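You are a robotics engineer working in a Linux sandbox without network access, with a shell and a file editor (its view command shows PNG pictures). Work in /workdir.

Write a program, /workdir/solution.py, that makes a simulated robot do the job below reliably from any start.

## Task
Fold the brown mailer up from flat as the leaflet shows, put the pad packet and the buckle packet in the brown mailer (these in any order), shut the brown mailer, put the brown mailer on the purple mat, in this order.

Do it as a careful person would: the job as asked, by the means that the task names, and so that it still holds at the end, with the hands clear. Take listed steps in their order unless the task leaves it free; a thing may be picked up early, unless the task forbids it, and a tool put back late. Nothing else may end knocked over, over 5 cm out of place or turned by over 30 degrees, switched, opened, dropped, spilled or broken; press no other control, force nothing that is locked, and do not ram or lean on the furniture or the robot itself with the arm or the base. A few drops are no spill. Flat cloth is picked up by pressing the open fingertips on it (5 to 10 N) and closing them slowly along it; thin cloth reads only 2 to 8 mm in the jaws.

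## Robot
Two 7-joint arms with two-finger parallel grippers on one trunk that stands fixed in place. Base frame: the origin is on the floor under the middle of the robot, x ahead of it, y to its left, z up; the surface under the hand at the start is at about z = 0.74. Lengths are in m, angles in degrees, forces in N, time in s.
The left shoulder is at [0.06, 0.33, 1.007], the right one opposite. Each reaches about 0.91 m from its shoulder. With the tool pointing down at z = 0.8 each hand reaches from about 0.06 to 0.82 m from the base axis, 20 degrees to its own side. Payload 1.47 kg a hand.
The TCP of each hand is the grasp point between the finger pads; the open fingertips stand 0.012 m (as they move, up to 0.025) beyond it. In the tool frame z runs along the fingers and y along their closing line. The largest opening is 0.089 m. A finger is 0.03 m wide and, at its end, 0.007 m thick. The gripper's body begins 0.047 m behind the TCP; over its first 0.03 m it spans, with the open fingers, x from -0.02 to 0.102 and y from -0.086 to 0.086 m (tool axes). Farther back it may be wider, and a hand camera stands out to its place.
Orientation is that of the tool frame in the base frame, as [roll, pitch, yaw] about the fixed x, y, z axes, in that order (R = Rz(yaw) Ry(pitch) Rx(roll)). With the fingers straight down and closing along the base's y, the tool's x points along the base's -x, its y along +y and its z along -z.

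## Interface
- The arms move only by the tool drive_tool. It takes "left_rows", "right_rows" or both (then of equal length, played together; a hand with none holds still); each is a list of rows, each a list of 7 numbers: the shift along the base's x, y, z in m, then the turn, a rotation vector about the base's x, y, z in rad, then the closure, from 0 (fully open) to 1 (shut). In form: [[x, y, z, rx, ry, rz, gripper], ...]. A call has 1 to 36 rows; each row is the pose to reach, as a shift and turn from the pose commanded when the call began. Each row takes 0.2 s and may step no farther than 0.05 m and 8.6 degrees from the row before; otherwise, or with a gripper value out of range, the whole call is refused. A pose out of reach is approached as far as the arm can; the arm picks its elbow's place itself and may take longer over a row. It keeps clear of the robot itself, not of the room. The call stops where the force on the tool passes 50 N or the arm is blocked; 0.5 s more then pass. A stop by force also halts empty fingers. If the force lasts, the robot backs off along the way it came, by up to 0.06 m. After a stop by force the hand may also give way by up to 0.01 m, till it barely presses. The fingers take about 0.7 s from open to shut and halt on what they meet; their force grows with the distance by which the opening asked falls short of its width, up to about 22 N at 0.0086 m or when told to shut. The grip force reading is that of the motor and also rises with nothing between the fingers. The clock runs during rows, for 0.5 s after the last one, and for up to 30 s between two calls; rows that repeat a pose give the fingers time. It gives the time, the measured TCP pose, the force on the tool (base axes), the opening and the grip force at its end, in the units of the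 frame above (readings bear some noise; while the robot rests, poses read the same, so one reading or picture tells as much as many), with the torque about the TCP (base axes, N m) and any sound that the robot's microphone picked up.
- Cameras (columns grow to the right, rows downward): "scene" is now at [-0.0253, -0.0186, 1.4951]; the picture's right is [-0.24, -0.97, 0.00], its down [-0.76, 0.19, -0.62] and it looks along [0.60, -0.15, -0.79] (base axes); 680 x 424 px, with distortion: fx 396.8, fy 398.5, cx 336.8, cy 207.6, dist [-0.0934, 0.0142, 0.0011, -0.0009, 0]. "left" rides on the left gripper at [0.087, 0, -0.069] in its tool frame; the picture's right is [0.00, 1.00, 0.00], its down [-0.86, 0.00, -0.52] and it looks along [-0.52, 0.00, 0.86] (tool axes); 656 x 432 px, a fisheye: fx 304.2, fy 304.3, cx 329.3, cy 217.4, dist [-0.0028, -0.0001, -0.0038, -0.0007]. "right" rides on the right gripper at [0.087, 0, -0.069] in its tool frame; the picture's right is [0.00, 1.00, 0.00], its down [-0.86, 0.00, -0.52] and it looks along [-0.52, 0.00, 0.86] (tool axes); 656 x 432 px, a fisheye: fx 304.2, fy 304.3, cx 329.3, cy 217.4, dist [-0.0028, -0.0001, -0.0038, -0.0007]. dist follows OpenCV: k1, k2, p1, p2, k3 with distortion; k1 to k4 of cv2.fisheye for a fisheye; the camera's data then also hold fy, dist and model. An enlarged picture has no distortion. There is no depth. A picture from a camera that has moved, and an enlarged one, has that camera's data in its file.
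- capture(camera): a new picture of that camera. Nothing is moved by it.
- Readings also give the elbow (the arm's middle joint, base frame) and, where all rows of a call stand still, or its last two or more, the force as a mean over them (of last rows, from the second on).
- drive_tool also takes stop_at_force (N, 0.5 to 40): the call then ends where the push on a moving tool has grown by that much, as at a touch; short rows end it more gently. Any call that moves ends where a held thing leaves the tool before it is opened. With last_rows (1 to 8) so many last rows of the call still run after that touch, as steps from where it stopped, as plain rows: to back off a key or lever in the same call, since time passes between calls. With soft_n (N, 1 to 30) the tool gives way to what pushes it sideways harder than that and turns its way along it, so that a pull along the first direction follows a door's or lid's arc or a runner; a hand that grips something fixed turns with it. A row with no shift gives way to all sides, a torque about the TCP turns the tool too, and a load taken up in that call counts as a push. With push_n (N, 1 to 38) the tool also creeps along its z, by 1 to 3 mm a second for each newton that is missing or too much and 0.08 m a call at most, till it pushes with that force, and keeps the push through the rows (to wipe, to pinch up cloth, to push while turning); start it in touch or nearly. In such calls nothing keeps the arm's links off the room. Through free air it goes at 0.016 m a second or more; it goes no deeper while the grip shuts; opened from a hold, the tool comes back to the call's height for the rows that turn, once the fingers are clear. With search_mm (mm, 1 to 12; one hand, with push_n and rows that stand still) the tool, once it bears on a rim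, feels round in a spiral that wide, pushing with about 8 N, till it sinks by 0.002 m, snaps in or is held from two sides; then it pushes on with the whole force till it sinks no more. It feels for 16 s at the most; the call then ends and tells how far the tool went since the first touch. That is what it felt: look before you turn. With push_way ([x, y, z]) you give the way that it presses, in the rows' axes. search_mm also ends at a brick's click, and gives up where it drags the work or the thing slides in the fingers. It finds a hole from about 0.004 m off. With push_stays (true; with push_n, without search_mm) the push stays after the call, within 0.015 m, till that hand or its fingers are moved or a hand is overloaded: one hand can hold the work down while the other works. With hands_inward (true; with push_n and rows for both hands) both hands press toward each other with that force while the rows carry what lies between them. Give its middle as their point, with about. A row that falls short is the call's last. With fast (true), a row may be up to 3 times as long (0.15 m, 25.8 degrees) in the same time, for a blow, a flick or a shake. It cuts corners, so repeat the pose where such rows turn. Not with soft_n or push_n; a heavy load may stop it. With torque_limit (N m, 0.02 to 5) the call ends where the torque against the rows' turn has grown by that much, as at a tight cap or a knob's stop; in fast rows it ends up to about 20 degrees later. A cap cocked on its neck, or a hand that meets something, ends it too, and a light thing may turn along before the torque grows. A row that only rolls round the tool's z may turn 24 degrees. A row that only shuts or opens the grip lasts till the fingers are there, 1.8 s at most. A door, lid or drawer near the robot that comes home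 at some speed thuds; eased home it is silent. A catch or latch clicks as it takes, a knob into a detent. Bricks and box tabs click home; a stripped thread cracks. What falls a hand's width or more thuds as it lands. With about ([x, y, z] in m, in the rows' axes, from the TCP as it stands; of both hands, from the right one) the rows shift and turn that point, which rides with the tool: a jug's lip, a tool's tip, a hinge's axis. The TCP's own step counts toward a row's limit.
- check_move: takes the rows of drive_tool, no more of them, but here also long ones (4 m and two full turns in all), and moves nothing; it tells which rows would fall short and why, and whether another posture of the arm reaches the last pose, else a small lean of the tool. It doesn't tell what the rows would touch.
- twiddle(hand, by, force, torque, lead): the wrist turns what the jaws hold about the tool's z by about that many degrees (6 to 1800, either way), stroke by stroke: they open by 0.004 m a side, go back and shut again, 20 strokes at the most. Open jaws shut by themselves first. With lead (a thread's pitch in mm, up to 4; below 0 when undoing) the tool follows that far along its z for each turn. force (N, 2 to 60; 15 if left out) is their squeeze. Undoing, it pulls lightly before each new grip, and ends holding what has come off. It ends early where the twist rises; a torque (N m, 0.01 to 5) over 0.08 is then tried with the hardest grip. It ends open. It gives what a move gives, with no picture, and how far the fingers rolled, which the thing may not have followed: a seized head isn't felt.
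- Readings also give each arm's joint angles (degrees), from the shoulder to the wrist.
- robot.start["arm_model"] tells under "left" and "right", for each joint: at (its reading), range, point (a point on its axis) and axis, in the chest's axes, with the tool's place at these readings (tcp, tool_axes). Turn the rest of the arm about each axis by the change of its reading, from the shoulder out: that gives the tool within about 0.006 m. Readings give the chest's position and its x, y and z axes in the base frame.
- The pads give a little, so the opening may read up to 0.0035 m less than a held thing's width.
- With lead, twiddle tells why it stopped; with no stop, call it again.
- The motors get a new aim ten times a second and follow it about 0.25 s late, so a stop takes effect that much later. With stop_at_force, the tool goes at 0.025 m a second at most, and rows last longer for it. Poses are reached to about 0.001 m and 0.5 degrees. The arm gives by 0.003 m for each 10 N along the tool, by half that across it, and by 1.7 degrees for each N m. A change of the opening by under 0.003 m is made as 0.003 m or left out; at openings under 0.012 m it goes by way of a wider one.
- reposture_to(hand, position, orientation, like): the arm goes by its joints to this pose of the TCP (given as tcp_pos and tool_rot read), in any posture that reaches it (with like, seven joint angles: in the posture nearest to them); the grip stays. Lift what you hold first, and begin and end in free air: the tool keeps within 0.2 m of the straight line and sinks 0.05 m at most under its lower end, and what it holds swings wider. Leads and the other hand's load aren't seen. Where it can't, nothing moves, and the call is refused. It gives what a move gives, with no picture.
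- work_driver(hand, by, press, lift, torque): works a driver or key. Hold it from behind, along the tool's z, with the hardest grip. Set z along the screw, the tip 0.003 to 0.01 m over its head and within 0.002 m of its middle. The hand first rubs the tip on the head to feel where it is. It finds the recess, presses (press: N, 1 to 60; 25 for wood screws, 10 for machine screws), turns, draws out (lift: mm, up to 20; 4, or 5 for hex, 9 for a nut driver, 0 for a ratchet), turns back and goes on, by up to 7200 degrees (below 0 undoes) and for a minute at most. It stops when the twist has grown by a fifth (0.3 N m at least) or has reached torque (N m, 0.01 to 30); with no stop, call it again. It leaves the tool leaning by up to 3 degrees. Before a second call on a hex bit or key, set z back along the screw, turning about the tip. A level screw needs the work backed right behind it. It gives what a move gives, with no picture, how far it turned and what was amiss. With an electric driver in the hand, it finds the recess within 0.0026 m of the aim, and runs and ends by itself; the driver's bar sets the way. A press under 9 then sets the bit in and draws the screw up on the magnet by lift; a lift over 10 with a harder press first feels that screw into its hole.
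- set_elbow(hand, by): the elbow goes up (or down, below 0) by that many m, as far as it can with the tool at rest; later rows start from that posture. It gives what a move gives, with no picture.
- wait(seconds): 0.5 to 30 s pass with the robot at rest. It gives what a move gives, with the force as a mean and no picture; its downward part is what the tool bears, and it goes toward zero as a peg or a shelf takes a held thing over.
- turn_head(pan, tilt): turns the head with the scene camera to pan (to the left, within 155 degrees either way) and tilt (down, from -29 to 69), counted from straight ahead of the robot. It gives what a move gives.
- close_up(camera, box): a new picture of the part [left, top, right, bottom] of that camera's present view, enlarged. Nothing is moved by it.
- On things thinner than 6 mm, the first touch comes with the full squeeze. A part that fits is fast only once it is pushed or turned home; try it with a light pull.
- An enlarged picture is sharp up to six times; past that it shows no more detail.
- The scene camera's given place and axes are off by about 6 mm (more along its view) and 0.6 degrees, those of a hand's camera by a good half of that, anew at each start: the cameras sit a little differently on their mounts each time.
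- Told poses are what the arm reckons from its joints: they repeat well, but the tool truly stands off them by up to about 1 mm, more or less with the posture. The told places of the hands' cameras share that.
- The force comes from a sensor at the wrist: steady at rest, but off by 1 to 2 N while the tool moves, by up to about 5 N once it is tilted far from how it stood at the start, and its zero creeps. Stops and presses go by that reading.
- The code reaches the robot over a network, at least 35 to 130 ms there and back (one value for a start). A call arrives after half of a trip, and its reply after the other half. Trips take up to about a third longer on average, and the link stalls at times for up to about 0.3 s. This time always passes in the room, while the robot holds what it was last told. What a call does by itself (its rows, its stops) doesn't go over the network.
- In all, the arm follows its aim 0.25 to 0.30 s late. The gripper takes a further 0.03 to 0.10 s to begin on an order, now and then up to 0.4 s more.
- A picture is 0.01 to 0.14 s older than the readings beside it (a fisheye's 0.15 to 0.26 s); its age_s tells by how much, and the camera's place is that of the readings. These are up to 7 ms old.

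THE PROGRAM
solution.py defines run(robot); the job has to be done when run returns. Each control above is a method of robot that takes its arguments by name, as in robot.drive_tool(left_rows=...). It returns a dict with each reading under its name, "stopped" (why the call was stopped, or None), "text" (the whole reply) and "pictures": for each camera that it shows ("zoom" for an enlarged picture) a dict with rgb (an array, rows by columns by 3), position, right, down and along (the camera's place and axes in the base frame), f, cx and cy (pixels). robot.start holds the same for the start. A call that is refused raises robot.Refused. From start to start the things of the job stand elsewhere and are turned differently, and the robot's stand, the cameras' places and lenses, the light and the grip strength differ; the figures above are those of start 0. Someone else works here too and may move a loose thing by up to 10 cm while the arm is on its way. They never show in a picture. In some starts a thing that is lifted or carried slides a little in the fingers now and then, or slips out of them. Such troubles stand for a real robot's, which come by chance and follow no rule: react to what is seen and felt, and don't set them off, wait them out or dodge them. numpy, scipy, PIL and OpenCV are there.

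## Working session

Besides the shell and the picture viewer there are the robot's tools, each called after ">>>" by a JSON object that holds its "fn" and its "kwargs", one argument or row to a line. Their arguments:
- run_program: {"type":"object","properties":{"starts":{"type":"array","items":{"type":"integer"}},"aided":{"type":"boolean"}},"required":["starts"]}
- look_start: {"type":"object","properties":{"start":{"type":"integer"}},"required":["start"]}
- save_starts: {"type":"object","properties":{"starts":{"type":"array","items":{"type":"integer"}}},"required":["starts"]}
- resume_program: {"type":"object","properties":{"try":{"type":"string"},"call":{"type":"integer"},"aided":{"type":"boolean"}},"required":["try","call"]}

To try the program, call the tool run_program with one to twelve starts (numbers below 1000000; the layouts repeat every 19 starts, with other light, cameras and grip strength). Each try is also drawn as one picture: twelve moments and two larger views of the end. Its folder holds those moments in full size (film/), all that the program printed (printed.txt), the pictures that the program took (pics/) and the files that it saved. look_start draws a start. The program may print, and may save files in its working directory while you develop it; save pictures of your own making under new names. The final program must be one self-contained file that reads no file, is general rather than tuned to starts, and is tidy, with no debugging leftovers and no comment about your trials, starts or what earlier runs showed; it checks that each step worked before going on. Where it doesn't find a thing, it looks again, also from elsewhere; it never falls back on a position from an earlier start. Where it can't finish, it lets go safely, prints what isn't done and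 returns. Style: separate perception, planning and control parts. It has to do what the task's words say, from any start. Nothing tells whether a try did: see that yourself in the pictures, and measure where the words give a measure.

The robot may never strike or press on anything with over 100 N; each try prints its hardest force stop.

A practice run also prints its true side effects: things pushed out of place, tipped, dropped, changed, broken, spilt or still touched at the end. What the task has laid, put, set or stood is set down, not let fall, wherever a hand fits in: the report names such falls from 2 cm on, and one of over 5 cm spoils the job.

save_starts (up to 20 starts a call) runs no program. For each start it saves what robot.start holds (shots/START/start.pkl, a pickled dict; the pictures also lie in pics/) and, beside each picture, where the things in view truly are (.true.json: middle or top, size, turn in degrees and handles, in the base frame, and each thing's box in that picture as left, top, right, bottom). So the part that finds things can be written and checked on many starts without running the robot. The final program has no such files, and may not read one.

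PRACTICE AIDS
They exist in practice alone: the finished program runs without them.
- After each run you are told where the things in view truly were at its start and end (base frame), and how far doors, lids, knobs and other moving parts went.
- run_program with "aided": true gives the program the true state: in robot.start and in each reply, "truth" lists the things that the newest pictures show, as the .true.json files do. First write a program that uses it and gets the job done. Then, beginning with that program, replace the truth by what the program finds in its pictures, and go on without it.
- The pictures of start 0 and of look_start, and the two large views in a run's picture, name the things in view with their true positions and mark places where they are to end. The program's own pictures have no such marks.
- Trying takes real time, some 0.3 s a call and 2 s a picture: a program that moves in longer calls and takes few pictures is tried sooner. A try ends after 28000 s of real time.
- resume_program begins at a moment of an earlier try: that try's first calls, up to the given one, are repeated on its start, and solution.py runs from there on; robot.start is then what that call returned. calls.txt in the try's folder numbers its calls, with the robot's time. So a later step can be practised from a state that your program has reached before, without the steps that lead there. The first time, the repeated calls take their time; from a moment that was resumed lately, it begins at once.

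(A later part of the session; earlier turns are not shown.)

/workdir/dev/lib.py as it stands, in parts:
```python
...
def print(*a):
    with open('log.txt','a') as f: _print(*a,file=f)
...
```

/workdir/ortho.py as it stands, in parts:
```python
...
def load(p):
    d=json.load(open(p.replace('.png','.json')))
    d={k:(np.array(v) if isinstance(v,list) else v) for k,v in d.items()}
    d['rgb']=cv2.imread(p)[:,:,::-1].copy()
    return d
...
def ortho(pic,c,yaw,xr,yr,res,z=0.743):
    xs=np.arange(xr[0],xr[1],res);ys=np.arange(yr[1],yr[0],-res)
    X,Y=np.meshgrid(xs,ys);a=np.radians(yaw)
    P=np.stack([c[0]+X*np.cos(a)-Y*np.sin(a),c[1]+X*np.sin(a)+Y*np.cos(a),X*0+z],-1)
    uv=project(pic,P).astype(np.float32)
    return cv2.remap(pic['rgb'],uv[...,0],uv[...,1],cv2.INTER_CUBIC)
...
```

View /workdir/pics/t.png

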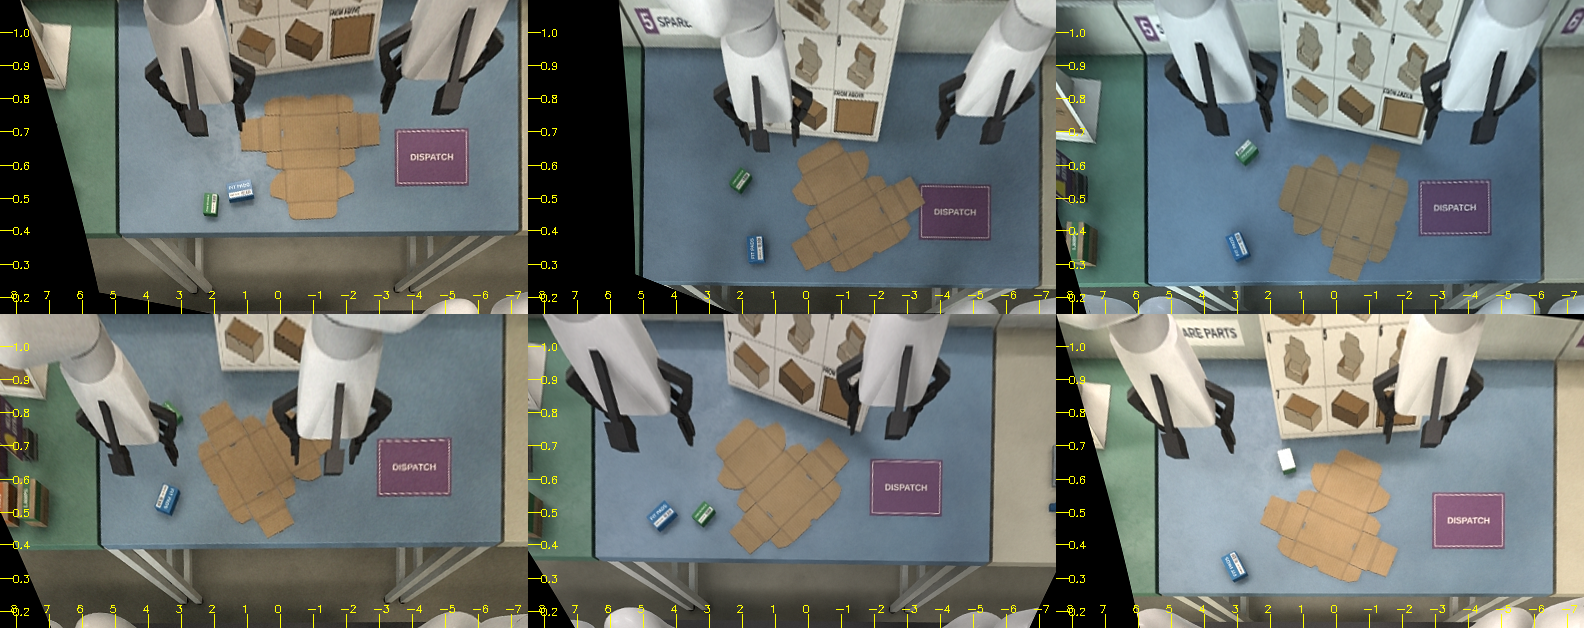

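```bash
cd /workdir; for r in 016 017; do echo == $r; sed -n '/^def run/,$p' runs/${r}_start10/solution.py | cut -c1-260; cat runs/${r}_start10/log.txt runs/${r}_start10/printed.txt 2>/dev/null | cut -c1-200 | head -40; done
```

```text
== 016
def run(robot):
    b=Bot(robot); b.true_frame()
    drag(b,0.48,0.0,-90)
    peel_front(b); b.true_frame()
    if b.things['brown mailer front wall']['now']<15: return
    fold_front(b); b.true_frame()
    peel_lid(b)
    if b.things['brown mailer back wall']['now']<15: return
    fold_back(b)
    b.snap()
frame 0.4826 0.0187 -103.18
#2 hold r cmd 0.7,9.7,-2.6 meas -1.2,10.2,2.4 g 89.2 F 0.3,-1.1,8.2 J 43,34,-5,108,4,38,-111
#3 drag r cmd 0.7,9.7,-2.6 meas -1.4,11.3,1.9 g 89.5 F -0.1,0.1,7.2 
   #4 STOPPED stopped in row 3 (right hand): the held thing left the tool; the commanded pose is now the measured one
#4 :  | box -12.0,2.0,2.0 yaw -101 tilt 0
frame 0.4823 0.0124 -100.76
#6 down r cmd 32.0,-68.8,-7.8 meas 31.9,-69.0,0.6 g 89.2 F 6.7,-3.8,16.4 J 58,23,-14,128,9,28,-42
#7 squeeze r cmd 32.0,-68.8,-7.8 meas 29.8,-70.3,1.2 g 75.6 F 4.3,-6.1,17.3 
12.1
   #8 STOPPED stopped in row 6 (right hand): the held thing left the tool; the commanded pose is now the measured one
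#8  r cmd 29.1,-63.6,7.4 meas 29.1,-63.6,7.3 g 70.3 F 0.8,-0.4,2.3 
#8 0.3:  | box -2.4,4.3,1.0 yaw -101 tilt 0
#9  r cmd 32.0,-54.5,20.9 meas 32.7,-54.1,21.3 g 60.7 F 0.9,0.8,2.6 J 31,45,-3,87,27,84,-63
#9 0.1:  | box -0.2,-2.4,1.0 yaw -101 tilt 0
#10 rel:  | box -1.5,4.5,1.0 yaw -101 tilt 0
frame 0.4866 0.0125 -100.86
== 017
def run(robot):
    b=Bot(robot); b.true_frame()
    print({h:[j['range'] for j in robot.start['arm_model'][h]['joints']] if 'joints' in robot.start['arm_model'][h] else robot.start['arm_model'][h] for h in H})
    L=Pose((-175,0,3),aim(-90),0); R=Pose((175,0,3),aim(-90),0)
    b.go(left=[L.but(z=100),L.but(z=8)],right=[R.but(z=100),R.but(z=8)])
    for z,(x,y,yaw) in ((1,(0.52,0.05,-80)),(-3,(0.50,0.0,-110)),(-7,(0.48,0.02,-90))):
        b.go(left=[L.but(z=z)]*2,right=[R.but(z=z)]*2,step=4); b.show('left'); b.show('right')
        b.frame(x,y,yaw); b.go(left=L.but(z=z),right=R.but(z=z),step=10,turn=4); b.show('left'); b.show('right'); b.state()
        b.go(left=L.but(z=10),right=R.but(z=10)); b.true_frame()
        b.go(left=L.but(z=10),right=R.but(z=10))
    b.go(left=L.but(z=60,x=-250))
    for Rr in (aim(-90),aim(-90,0,25),aim(-90,-90,20)):
        q=Pose((0,30,3),Rr,0)
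        hold(b,'right',q,10)
        b.go(right=b.at('right').but(d=(40,0,0)),step=10); b.show('right'); b.state()
        b.go(right=b.at('right').but(d=(-40,0,0)),step=10); b.show('right'); b.state()
        unhold(b,'right'); b.true_frame()
frame 0.4826 0.0187 -103.18
{'left': {'at': [-23.94, -15.49, -24.51, 127.98, -6.9, 66.32, 135.22], 'range': [[-175.0, 175.0], [-116.0, 118.0], [-175.0, 175.0], [-3.0, 181.0], [-175.0, 175.0], [-95.0, 178.0], [-175.0, 175.0]], 'p
#2  l cmd -175.0,0.0,1.0 meas -175.5,-0.3,2.5 g 0.0 F 0.7,-1.3,4.0 
#2  r cmd 175.0,0.0,1.0 meas 175.2,0.5,2.4 g 0.0 F 0.6,-1.0,3.3 
#3  l cmd -175.0,0.0,1.0 meas -174.1,0.5,2.7 g 0.0 F 2.7,1.7,5.1 
#3  r cmd 175.0,0.0,1.0 meas 174.3,-0.4,2.4 g 0.0 F -0.3,-2.4,5.9 
#3 :  | box 6.1,-11.2,2.0 yaw -87 tilt 0
frame 0.5100 0.0418 -86.60
#6  l cmd -175.0,-0.0,-3.0 meas -174.9,0.1,2.4 g 0.0 F 0.2,-4.7,13.4 
#6  r cmd 175.0,-0.0,-3.0 meas 174.9,0.3,2.2 g 0.0 F 1.5,-3.4,9.2 
#7  l cmd -175.0,0.0,-3.0 meas -177.0,-0.2,2.3 g 0.0 F -0.8,-3.1,10.7 
#7  r cmd 175.0,0.0,-3.0 meas 170.9,3.7,2.4 g 0.0 F -3.1,3.0,7.5 
#7 :  | box -11.2,4.4,2.0 yaw -106 tilt 0
frame 0.5074 0.0082 -106.14
#10  l cmd -175.0,0.0,-7.0 meas -175.2,0.8,2.1 g 0.0 F 1.6,-5.6,16.6 
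#10  r cmd 175.0,0.0,-7.0 meas 174.5,1.0,2.2 g 0.0 F 5.3,-5.0,19.4 
#11  l cmd -175.0,-0.0,-7.0 meas -173.6,6.4,2.3 g 0.0 F 2.2,6.9,15.9 
#11  r cmd 175.0,0.0,-7.0 meas 172.2,1.4,2.2 g 0.0 F 0.5,-6.2,17.8 
#11 :  | box -1.0,10.0,2.0 yaw -93 tilt 0
frame 0.4887 0.0210 -92.98
#16 hold r cmd 0.0,29.9,-2.8 meas -0.8,31.0,2.2 g 0.0 F 1.5,-1.2,8.5 J 39,36,-2,102,2,42,-141
#17  r cmd 40.0,29.9,-2.8 meas 36.1,31.0,2.1 g 0.0 F -2.7,0.2,7.5 
#17 :  | box 23.0,1.5,1.0 yaw -92 tilt 0
#18  r cmd 0.0,29.9,-2.8 meas 0.9,31.7,2.1 g 0.0 F 4.2,-0.7,11.0 
#18 :  | box 3.8,3.5,1.0 yaw -93 tilt 0
frame 0.4918 0.0174 -92.76
#23 hold r cmd 1.5,28.8,-2.7 meas 0.0,30.7,3.6 g 0.0 F -0.5,0.9,9.1 J 4,34,29,118,18,19,-167
#24  r cmd 41.5,28.8,-2.7 meas 36.6,30.1,3.5 g 0.0 F -3.6,0.4,9.9 
#24 :  | box 24.4,1.4,1.0 yaw -93 tilt 0
#25  r cmd 1.5,28.8,-2.7 meas 3.0,32.5,3.4 g 0.0 F 4.1,0.6,10.4 
#25 :  | box -3.8,5.0,1.0 yaw -93 tilt 0
frame 0.4970 0.0217 -93.28
#29 hold r cmd 1.0,29.5,1.1 meas -1.1,31.0,7.3 g 0.0 F 0.7,-1.0,9.3 J 40,30,-2,116,-34,22,-107
#30  r cmd 41.0,29.5,1.1 meas 35.6,30.2,7.5 g 0.0 F -2.3,-1.2,9.8 
#30 :  | box 23.7,1.3,1.0 yaw -93 tilt 0
#31  r cmd 1.0,29.5,1.1 meas 1.5,31.8,7.0 g 0.0 F 4.3,-1.1,11.9 
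#31 :  | box 0.5,4.0,1.0 yaw -93 tilt 0
frame 0.5008 0.0210 -93.19
```

```bash
cd /workdir; for r in 034 038 039; do echo == $r; sed -n '/^def run/,$p' runs/${r}_start10/solution.py | cut -c1-260; cat runs/${r}_start10/log.txt | grep -v ' cmd ' | cut -c1-160 | head -40; done
```

```text
== 034
def run(robot):
    b=Bot(robot); b.frame(0.4780,0.0396,-90.59); b.state()
    A,B,C,D=roll_path()
    for n,P in (('A',A),('B',B),('C',C),('D1',D[:3]),('D2',D[3:7]),('D3',D[7:])):
        b.go(right=P); b.show('right',n); b.state(); b.snap((40,0,40),130)
    for k in range(4):
        b.go(right=b.at('right').but(d=(0,0,-3))); b.show('right'); b.state()
    q=b.at('right').but(z=22); b.go(right=[q.but(gap=30)]*3); b.state('open'); b.go(right=[q.but(gap=30,z=90),q.but(gap=30,z=110,x=180)]); b.state('away'); b.snap((40,0,40),130)
run=guard(run)
#0 : F=82 B=78 lid=1 LFe=-34 LBe=-33 RFe=94 Ro=91 Rt=16 Ri=9 | box -0.4,-1.0,1.0 yaw -91 tilt 0
#1 : RFe=93 RBe=90 Ro=87 Rt=77 Ri=34 | box -0.4,-0.0,1.0 yaw -91 tilt 0
#4 : B=79 Ri=32 | box -0.4,-0.0,1.0 yaw -91 tilt 0
#6 : Rt=78 | box -0.4,-0.0,1.0 yaw -91 tilt 0
#8 : B=80 RFe=99 RBe=98 Ro=91 Rt=76 Ri=57 | box -0.4,-0.0,1.0 yaw -91 tilt 0
#10 : RFe=92 RBe=92 Ro=90 Rt=74 Ri=96 | box -0.4,-0.0,1.0 yaw -91 tilt 0
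#12 : RFe=90 RBe=90 Rt=70 Ri=110 | box -0.4,-0.0,1.0 yaw -91 tilt 0
#14 :  | box -0.4,-0.0,1.0 yaw -91 tilt 0
#15 : B=81 | box -0.4,-0.0,1.0 yaw -91 tilt 0
#16 : Rt=72 Ri=109 | box -0.4,-0.0,1.0 yaw -91 tilt 0
#17 : Rt=73 Ri=107 | box -0.4,-0.0,1.0 yaw -91 tilt 0
#18 open:  | box -0.4,-0.0,1.0 yaw -91 tilt 0
#19 away: Ro=89 Lw=-1 | box -0.4,-0.0,1.0 yaw -91 tilt 0
== 038
def run(robot):
    b=Bot(robot); b.true_frame(); b.state()
    unhold(b,'left',75); b.go(left=b.at('left').but(x=-150,y=-30,z=110))
    ears(b,-1); b.true_frame(); b.show('right'); side_up(b,-1); roll(b,-1); let_go(b,-1); b.snap()
run=guard(run)
frame 0.4776 0.0396 -90.91
#0 : F=82 B=81 LFe=-34 LBe=-32 RFe=90 RBe=90 Ro=90 Rt=70 Ri=110 | box -0.4,0.4,1.0 yaw -91 tilt 0
#5 : LBe=-41 Rt=72 Ri=108 Lw=-1 | box -1.4,0.4,2.0 yaw -91 tilt 0
#6 :  | box -1.4,0.4,1.0 yaw -91 tilt 0
#9 rel: Lo=1 | box -1.4,0.4,1.0 yaw -91 tilt 0
#12 : LFe=165 Lo=0 Rt=73 Ri=107 | box -1.4,1.4,1.0 yaw -91 tilt 0
#13 :  | box -1.4,1.4,2.0 yaw -91 tilt 0
#15 rel: LFe=95 | box -2.4,1.3,2.0 yaw -91 tilt 0
frame 0.4789 0.0417 -90.77
#19 pre: B=83 Lt=1 Li=1 Rt=74 Ri=106 | box -0.3,0.1,2.0 yaw -91 tilt 0
#20 a 11 it 5.1 N 4.8: Lo=5 Lt=7 Li=7 | box -0.3,0.1,1.0 yaw -91 tilt 0
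#21 a 22 it 5.7 N 3.3: Lo=12 Lt=12 Li=11 | box -0.3,0.1,2.0 yaw -91 tilt 0
#22 a 33 it 7.0 N 1.9: Lo=20 Lt=15 Li=14 | box -0.3,0.1,2.0 yaw -91 tilt 0
#23 a 44 it 9.0 N 2.4: Lo=28 Lt=20 Li=14 | box -0.3,0.1,1.0 yaw -91 tilt 0
#24 cracked: Lo=10 Lt=7 Li=1 | box -0.3,0.1,2.0 yaw -91 tilt 0
#25 : Lo=30 Lt=17 Li=9 Rt=75 Ri=106 | box -0.3,0.1,2.0 yaw -91 tilt 0
#26 : lid=1 Lo=89 Lt=20 Li=12 | box -0.3,0.1,2.0 yaw -91 tilt 0
   #28 LAG left 27.813587080867737 14.102184209744738 ['time: 267.2', 'left hand out of reach, approached as far as the arm can: row 11 (row 11: the arm would m
File "solution.py", line 332, in run | File "solution.py", line 321, in roll | File "solution.py", line 318, in go | File "solution.py", line 121, in go | Runti
== 039
def run(robot):
    b=Bot(robot); b.true_frame(); b.state()
    unhold(b,'left',75); b.go(left=b.at('left').but(x=-150,y=-30,z=110))
    ears(b,-1); b.true_frame(); b.show('right'); side_up(b,-1); roll(b,-1); let_go(b,-1); b.snap()
run=guard(run)
frame 0.4776 0.0396 -90.91
#0 : F=82 B=81 LFe=-34 LBe=-32 RFe=90 RBe=90 Ro=90 Rt=70 Ri=110 | box -0.4,0.4,1.0 yaw -91 tilt 0
#5 : LBe=164 Rt=71 Ri=109 Lw=-1 | box -1.4,0.4,2.0 yaw -91 tilt 0
#6 :  | box -1.4,1.4,1.0 yaw -91 tilt 0
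#9 rel: Lo=1 | box -1.4,1.4,1.0 yaw -91 tilt 0
#12 : LFe=166 LBe=95 Lo=0 Rt=72 Ri=108 | box -1.4,1.4,2.0 yaw -91 tilt 0
#13 :  | box -2.4,1.3,2.0 yaw -91 tilt 0
#15 rel: LFe=95 | box -2.4,1.3,2.0 yaw -91 tilt 0
frame 0.4786 0.0417 -90.91
#19 pre: B=82 Lt=1 Li=1 Rt=73 Ri=107 | box -0.4,0.4,2.0 yaw -91 tilt 0
#20 a 11 it 5.5 N 4.6: Lo=5 Lt=8 Li=7 | box -0.4,0.4,1.0 yaw -91 tilt 0
#21 a 22 it 6.3 N 3.2: Lo=11 Lt=12 Li=11 | box -0.4,0.4,2.0 yaw -91 tilt 0
#22 a 33 it 7.7 N 2.6: Lo=20 Lt=15 Li=14 | box -0.4,0.4,1.0 yaw -91 tilt 0
#23 a 44 it 9.4 N 2.3: Lo=28 Lt=20 | box -0.4,0.4,1.0 yaw -91 tilt 0
#24 cracked: Lo=10 Lt=7 Li=1 | box -0.4,0.4,2.0 yaw -91 tilt 0
#25 : Lo=30 Lt=17 Li=9 | box -0.4,0.4,2.0 yaw -91 tilt 1
#26 : lid=1 Lo=91 Rt=75 Ri=106 | box -0.4,0.4,2.0 yaw -91 tilt 1
#28 : LFe=89 LBe=90 Lo=86 Lt=78 Li=34 Rt=76 Ri=105 | box -0.4,0.4,1.0 yaw -91 tilt 0
#29 : F=83 B=84 Lo=90 Lt=71 Li=107 | box -0.4,0.4,3.0 yaw -91 tilt 1
#30 : Li=109 Rt=76 Ri=104 | box -0.4,0.4,3.0 yaw -91 tilt 1
#31 away: B=83 Lt=71 | box -1.4,0.4,2.0 yaw -91 tilt 0
```

```bash
cd /workdir; for r in 028 029 030 031 032 033 040 042; do echo == $r; sed -n '/^def run/,$p' runs/${r}_start10/solution.py | grep -v guard| cut -c1-300; done; cat runs/028_start10/log.txt | cut -c1-130 | sed 's/ tilt 0//; s/ yaw -9[01]//' | head -60
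```

```text
== 028
def run(robot):
    b=Bot(robot); b.true_frame()
    unhold(b,'left',20)
    back(b); back2(b)
== 029
def run(robot):
    b=Bot(robot); b.true_frame(); b.state()
    back2(b,70,178)
    fly(b,right=Pose((250,-30,120),aim(0,90,50),0)); b.snap((250,60,200),190)
    fly(b,right=Pose((250,-30,120),aim(-100,90,50),0)); b.snap((250,60,200),190)
    fly(b,right=Pose((250,-30,120),aim(-100),0))
    unhold(b,'left',20); q=Pose((-45,-3,3),aim(-70,200,28),0)
    fly(b,left=[b.at('left').but(z=70),q.but(z=70,y=-15)]); hold(b,'left',q,18); b.true_frame()
    ears(b,1); b.snap(); b.true_frame()
    side_up(b,1)
== 030
def run(robot):
    b=Bot(robot); b.true_frame(); b.state()
    q=Pose((-45,-3,3),aim(-70,200,28),0)
    fly(b,left=[b.at('left').but(z=70),q.but(z=70,y=-15)]); hold(b,'left',q,18); b.true_frame()
    ears(b,1); b.snap(); b.true_frame()
    side_up(b,1)
== 031
def run(robot):
    b=Bot(robot); b.frame(0.4773,0.0396,-90.59); b.state()
    A,B,C,D=roll_path()
    for n,P in (('A',A),('B',B),('C',C),('D1',D[:3]),('D2',D[3:6]),('D3',D[6:8]),('D4',D[8:])):
        b.go(right=P); b.show('right',n); b.state(); b.snap((40,0,40),130)
    q=b.at('right'); b.go(right=[q.but(gap=30)]*3); b.state('open'); b.go(right=[q.but(gap=30,z=90),q.but(gap=30,z=110,x=180)]); b.state('away'); b.snap((40,0,40),130)
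== 032
def run(robot):
    b=Bot(robot); b.frame(0.4773,0.0396,-90.59); b.state()
    A,B=roll_path()
    for n,P in (('A',A),('B',B)):
        b.go(right=P); b.show('right',n); b.state()
    b.snap((40,0,40),130)
    for a in (115,130,145,155,163,170,176,182,188,194):
        b.go(right=roll_pose(a,np.interp(a,(100,160),(34,42))),step=6); b.show('right',a); b.state()
        if a in (130,163,182): b.snap((40,0,40),130)
    q=b.at('right'); b.go(right=[q.but(x=50),q.but(x=40,z=25)]); b.state('open'); b.go(right=[q.but(x=40,z=110),q.but(z=110,x=180)]); b.state('away'); b.snap((40,0,40),130)
== 033
def run(robot):
    b=Bot(robot); b.frame(0.4773,0.0396,-90.59); b.state()
    A,B=roll_path()
    for n,P in (('A',A),('B',B)):
        b.go(right=P); b.show('right',n); b.state()
    b.snap((40,0,40),130)
    for a in (115,130,145,155,163,170,176,182,188,194):
        b.go(right=roll_pose(a,np.interp(a,(100,160),(34,42))),step=6); b.show('right',a); b.state()
        if a in (130,163,182): b.snap((40,0,40),130)
    q=b.at('right'); b.go(right=[q.but(x=50),q.but(x=40,z=25)]); b.state('open'); b.go(right=[q.but(x=40,z=110),q.but(z=110,x=180)]); b.state('away'); b.snap((40,0,40),130)
== 040
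def run(robot):
    b=Bot(robot); b.true_frame(); b.state()
    b.go(right=[b.at('right').but(d=(0,0,6),gap=4)]); b.show('right')
    b.go(right=[b.at('right').but(gap=7.5)]*3); b.show('right'); b.state()
    nudge(b,-1); b.show('right'); b.true_frame()
    q=Pose((-84.9,-20,24),aim(-90),30)
    b.go(left=[q.but(z=95),q]); b.go(left=[q.but(gap=0)]*4,right=[mirror(q,-1).but(gap=0)]*4); b.show('left'); b.show('right'); b.state()
    press(b,-1); press(b,1); let_go(b,-1); let_go(b,1); b.snap()
== 042
def run(robot):
    b=Bot(robot); b.true_frame(); b.state()
    q=Pose((84.9,-20,24),aim(-90),0); b.go(right=[b.at('right').but(gap=0)]*3+[b.at('right').but(gap=0,d=(0,0,-2))]); b.show('right'); b.true_frame()
    roll(b,-1,True); let_go(b,-1); b.snap(); assert b.things['brown mailer left outer wall']['now']>85
    crest(b,-1); let_go(b,1); b.true_frame(); b.go(left=b.at('left').but(x=-150)); crest(b,1); b.go(right=b.at('right').but(x=150)); b.snap()
frame 0.4786 0.0390 -89.00
#5 hold l cmd -11.6,-10.6,-4.3 meas -10.1,-8.2,4.8 g 0.0 F -0.3,-1.4,19.0 J -37,42,58,138,3,8,-162
frame 0.4793 0.0388 -89.13
#8 edge r cmd 85.1,163.6,1.9 meas 85.8,165.0,3.5 g 61.2 F -0.5,4.9,-0.1 J 26,54,-3,69,7,62,129
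#9 pre: F=90 LFe=-34 RFe=-34 | box -0.3,-0.3,1.0 yaw -89
#10 a 10 it 6.8 N 4.7: B=7 lid=6 | box -0.3,-1.3,1.0
#11 a 20 it 7.9 N 4.7: B=13 lid=11 | box -0.3,-1.3,1.0
#12 a 30 it 9.0 N 5.0: B=21 lid=14 | box -0.3,-1.3,1.0
#13 a 40 it 10.0 N 5.3: B=30 Rw=1 | box -0.3,-1.3,1.0
#14 cracked: B=10 lid=0 | box -0.3,-1.3,1.0
#15  r cmd 86.5,125.2,97.3 meas 86.7,125.2,98.5 g 60.7 F 0.7,3.3,0.4 
#15 : B=37 lid=10 | box -0.3,-1.3,1.0
#16  r cmd 91.3,8.4,133.0 meas 91.5,9.8,134.1 g 61.2 F -0.2,5.4,0.5 
#16 : B=89 lid=9 Lw=-6 | box -0.3,-1.3,1.0
#19 rel: B=39 lid=1 | box -0.3,-1.3,1.0
#23 hold l cmd -171.0,-1.3,3.4 meas -171.0,0.3,11.7 g 72.5 F 0.7,-1.8,24.2 J -61,37,59,138,20,26,-114
frame 0.4777 0.0389 -90.10
#24  r cmd 98.0,-17.5,114.4 meas 97.8,-17.7,115.0 g 0.0 F -0.4,1.1,0.5 J 21,4,9,130,19,40,105
#24 : lid=7 Lw=-1 Rw=7 | box -0.1,-2.7,2.0
#25  r cmd 10.0,24.9,44.2 meas 10.7,25.0,45.1 g 0.0 F 1.0,1.6,1.7 J 30,38,8,90,2,63,126
#25 : B=125 lid=1 Rw=1 | box -0.1,-0.7,2.0
#26  r cmd 10.0,5.6,15.7 meas 9.2,14.0,31.3 g 0.0 F 4.6,4.3,21.7 
#26 : B=142 RBe=-9 | box -0.1,-0.7,1.0
#27  r cmd 10.0,5.6,15.7 meas 9.1,10.3,26.1 g 0.0 F 1.9,3.9,14.3 
#27 : B=150 lid=0 RBe=-32 | box -0.1,-0.7,1.0
#29 rel: LBe=-12 RBe=-12 Rw=-1 | box -0.1,-0.7,2.0
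```

```bash
cd /workdir; cat runs/045_start10/pics/253_scene.json runs/045_start10/pics/254_zoom.json | tr -d ' \n'; echo; python3 - <<'E'
import pickle,numpy as np,json,cv2
from ortho import *
s=pickle.load(open('shots/10/start.pkl','rb'))
print({k:(v if k!='rgb' else v.shape) for k,v in s['pictures']['left'].items()})
for k in range(19):
    p=load(f'shots/{k}/pics/000_scene.png'); T={t['name']:t for t in json.load(open(f'shots/{k}/pics/000_scene.true.json'))}
    m=T['purple mat']['top']; b=T['brown mailer']['centre']
    def col(c,r):
        im=ortho(p,c,0,(-r,r),(-r,r),.002).reshape(-1,3).astype(float); v=np.median(im,0); l=np.log(v+4); return '%3d %3d %3d w %5.2f g %5.2f'%(*v,l[0]-l[2],l[1]-(l[0]+l[2])/2)
    print(k,'card',col(b,.05),'| table',col((m[0]-.16,m[1]-.1),.04),'|',col((m[0]-.1,m[1]+.87),.04),'| mat',col(m,.06))
E
```

```text
{"position":[-0.0242,-0.0074,1.4945],"right":[-0.0935,-0.9956,-0.0001],"down":[-0.7872,0.0739,-0.6122],"along":[0.6096,-0.0572,-0.7907],"f":312.3,"cx":336.8,"cy":207.6,"fy":313.5,"dist":[-0.0934,0.0142,0.0011,-0.0009,0],"model":"radial","age_s":0.031}{"position":[-0.0242,-0.0074,1.4945],"right":[-0.0935,-0.9956,-0.0001],"down":[-0.7872,0.0739,-0.6122],"along":[0.6096,-0.0572,-0.7907],"f":1335.9,"cx":498.4,"cy":225.5,"age_s":0.025}
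{'position': array([0.2268, 0.6401, 1.0578]), 'right': array([-0.0014,  1.    , -0.0017]), 'down': array([0.8556, 0.0021, 0.5176]), 'along': array([ 5.176e-01, -8.000e-04, -8.556e-01]), 'f': 304.2, 'cx': 329.3, 'cy': 217.4, 'fy': 304.3, 'dist': array([-0.0028, -0.0001, -0.0038, -0.0007]), 'model': 'fisheye', 'age_s': 0.231, 'rgb': (432, 656, 3)}Traceback (most recent call last):
  File "<stdin>", line 6, in <module>
TypeError: string indices must be integers, not 'str'
```

```bash
cd /workdir; python3 - <<'E'
import pickle,numpy as np,json,cv2
from ortho import *
for k in range(19):
    p=load(f'shots/{k}/pics/000_scene.png'); T={t['name']:t for t in json.load(open(f'shots/{k}/pics/000_scene.true.json'))['things']}
    m=T['purple mat']['top']; b=T['brown mailer']['centre']
    def col(c,r):
        im=ortho(p,c,0,(-r,r),(-r,r),.002).reshape(-1,3).astype(float); v=np.median(im,0); l=np.log(v+4); return '%3d %3d %3d w %5.2f g %5.2f'%(*v,l[0]-l[2],l[1]-(l[0]+l[2])/2)
    print(k,int(p['f']),'card',col(b,.05),'| table',col((m[0]-.16,m[1]-.1),.04),'|',col((m[0]-.1,m[1]+.87),.04),'| mat',col(m,.06))
print(T['brown mailer'],T['pad packet'],T['brown mailer lid'])
E
```

```text
0 396 card 166 135  95 w  0.54 g  0.07 | table 110 127 137 w -0.21 g  0.03 | 132 148 156 w -0.16 g  0.03 | mat 116  81 103 w  0.11 g -0.29
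1 352 card 141 115  86 w  0.48 g  0.04 | table  78  93 108 w -0.31 g  0.01 | 111 128 143 w -0.25 g  0.02 | mat  81  56  78 w  0.04 g -0.33
2 361 card 176 148 113 w  0.43 g  0.05 | table 111 133 155 w -0.32 g  0.01 | 143 164 185 w -0.25 g  0.01 | mat 118  85 118 w  0.00 g -0.32
3 369 card 165 149 125 w  0.27 g  0.04 | table 101 131 169 w -0.50 g  0.00 | 122 153 188 w -0.42 g  0.01 | mat 107  84 128 w -0.17 g -0.32
4 332 card 147 114  81 w  0.57 g  0.04 | table  84  94 104 w -0.20 g  0.01 | 107 117 125 w -0.15 g  0.01 | mat  93  62  80 w  0.14 g -0.31
5 340 card 150 127  91 w  0.48 g  0.08 | table  78  96 105 w -0.28 g  0.06 | 124 147 158 w -0.24 g  0.05 | mat  89  65  85 w  0.04 g -0.28
6 373 card 170 144 101 w  0.51 g  0.09 | table 106 128 138 w -0.26 g  0.05 | 128 149 157 w -0.20 g  0.05 | mat 111  81 102 w  0.08 g -0.26
7 355 card 151 129  95 w  0.45 g  0.07 | table  99 122 138 w -0.32 g  0.04 | 136 161 179 w -0.27 g  0.03 | mat 105  77 103 w  0.02 g -0.29
8 374 card 131 110  82 w  0.45 g  0.06 | table  79  97 111 w -0.33 g  0.03 |  98 117 132 w -0.29 g  0.03 | mat  76  55  76 w  0.00 g -0.30
9 311 card 135 123  98 w  0.31 g  0.06 | table  73  99 120 w -0.48 g  0.05 | 103 135 161 w -0.43 g  0.05 | mat  84  67  98 w -0.15 g -0.29
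10 312 card 158 130  93 w  0.51 g  0.07 | table  92 108 119 w -0.25 g  0.03 | 135 152 164 w -0.19 g  0.02 | mat 100  70  91 w  0.09 g -0.30
11 382 card 158 133 102 w  0.42 g  0.04 | table  97 117 138 w -0.34 g  0.01 | 120 141 161 w -0.29 g  0.01 | mat 102  74 103 w -0.01 g -0.31
12 331 card 148 118  82 w  0.57 g  0.06 | table 101 117 124 w -0.20 g  0.04 | 120 138 146 w -0.19 g  0.04 | mat 109  76  96 w  0.12 g -0.28
13 373 card 146 126  97 w  0.40 g  0.05 | table  88 110 131 w -0.38 g  0.02 | 118 144 165 w -0.33 g  0.03 | mat  93  70  97 w -0.04 g -0.29
14 335 card 153 119  82 w  0.60 g  0.06 | table  84  94 101 w -0.18 g  0.02 | 111 123 130 w -0.15 g  0.02 | mat  86  56  73 w  0.16 g -0.33
15 303 card 173 150 115 w  0.40 g  0.06 | table 107 132 156 w -0.37 g  0.02 | 116 142 163 w -0.33 g  0.03 | mat 113  85 117 w -0.03 g -0.29
16 382 card 158 132  98 w  0.46 g  0.06 | table  97 116 133 w -0.30 g  0.02 | 125 142 157 w -0.22 g  0.01 | mat 104  75 101 w  0.03 g -0.30
17 395 card 208 169 122 w  0.52 g  0.06 | table 132 152 164 w -0.21 g  0.03 | 162 177 187 w -0.14 g  0.02 | mat 138  95 124 w  0.10 g -0.31
18 331 card 148 118  83 w  0.56 g  0.06 | table  92 106 115 w -0.21 g  0.03 | 112 129 139 w -0.21 g  0.03 | mat 100  69  89 w  0.11 g -0.30
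{'name': 'brown mailer', 'centre': [0.606, -0.087, 0.741], 'size': [0.176, 0.103, 0.003], 'yaw': 136.0, 'tilt': 0, 'foot_top_z': [0.74, 0.743], 'box': [268, 184, 330, 238]} {'name': 'pad packet', 'centre': [0.736, 0.1, 0.748], 'size': [0.075, 0.048, 0.017], 'yaw': 164.0, 'tilt': 0, 'foot_top_z': [0.74, 0.757], 'box': [221, 179, 242, 199]} {'name': 'brown mailer lid', 'centre': [0.496, -0.201, 0.741], 'moves': 'turns', 'axis': [-0.72, 0.69, 0.0], 'pivot': [0.531, -0.165, 0.741], 'now': -0.0, 'shut_open': [90.0, 0.0], 'box': [319, 204, 375, 258]}
```

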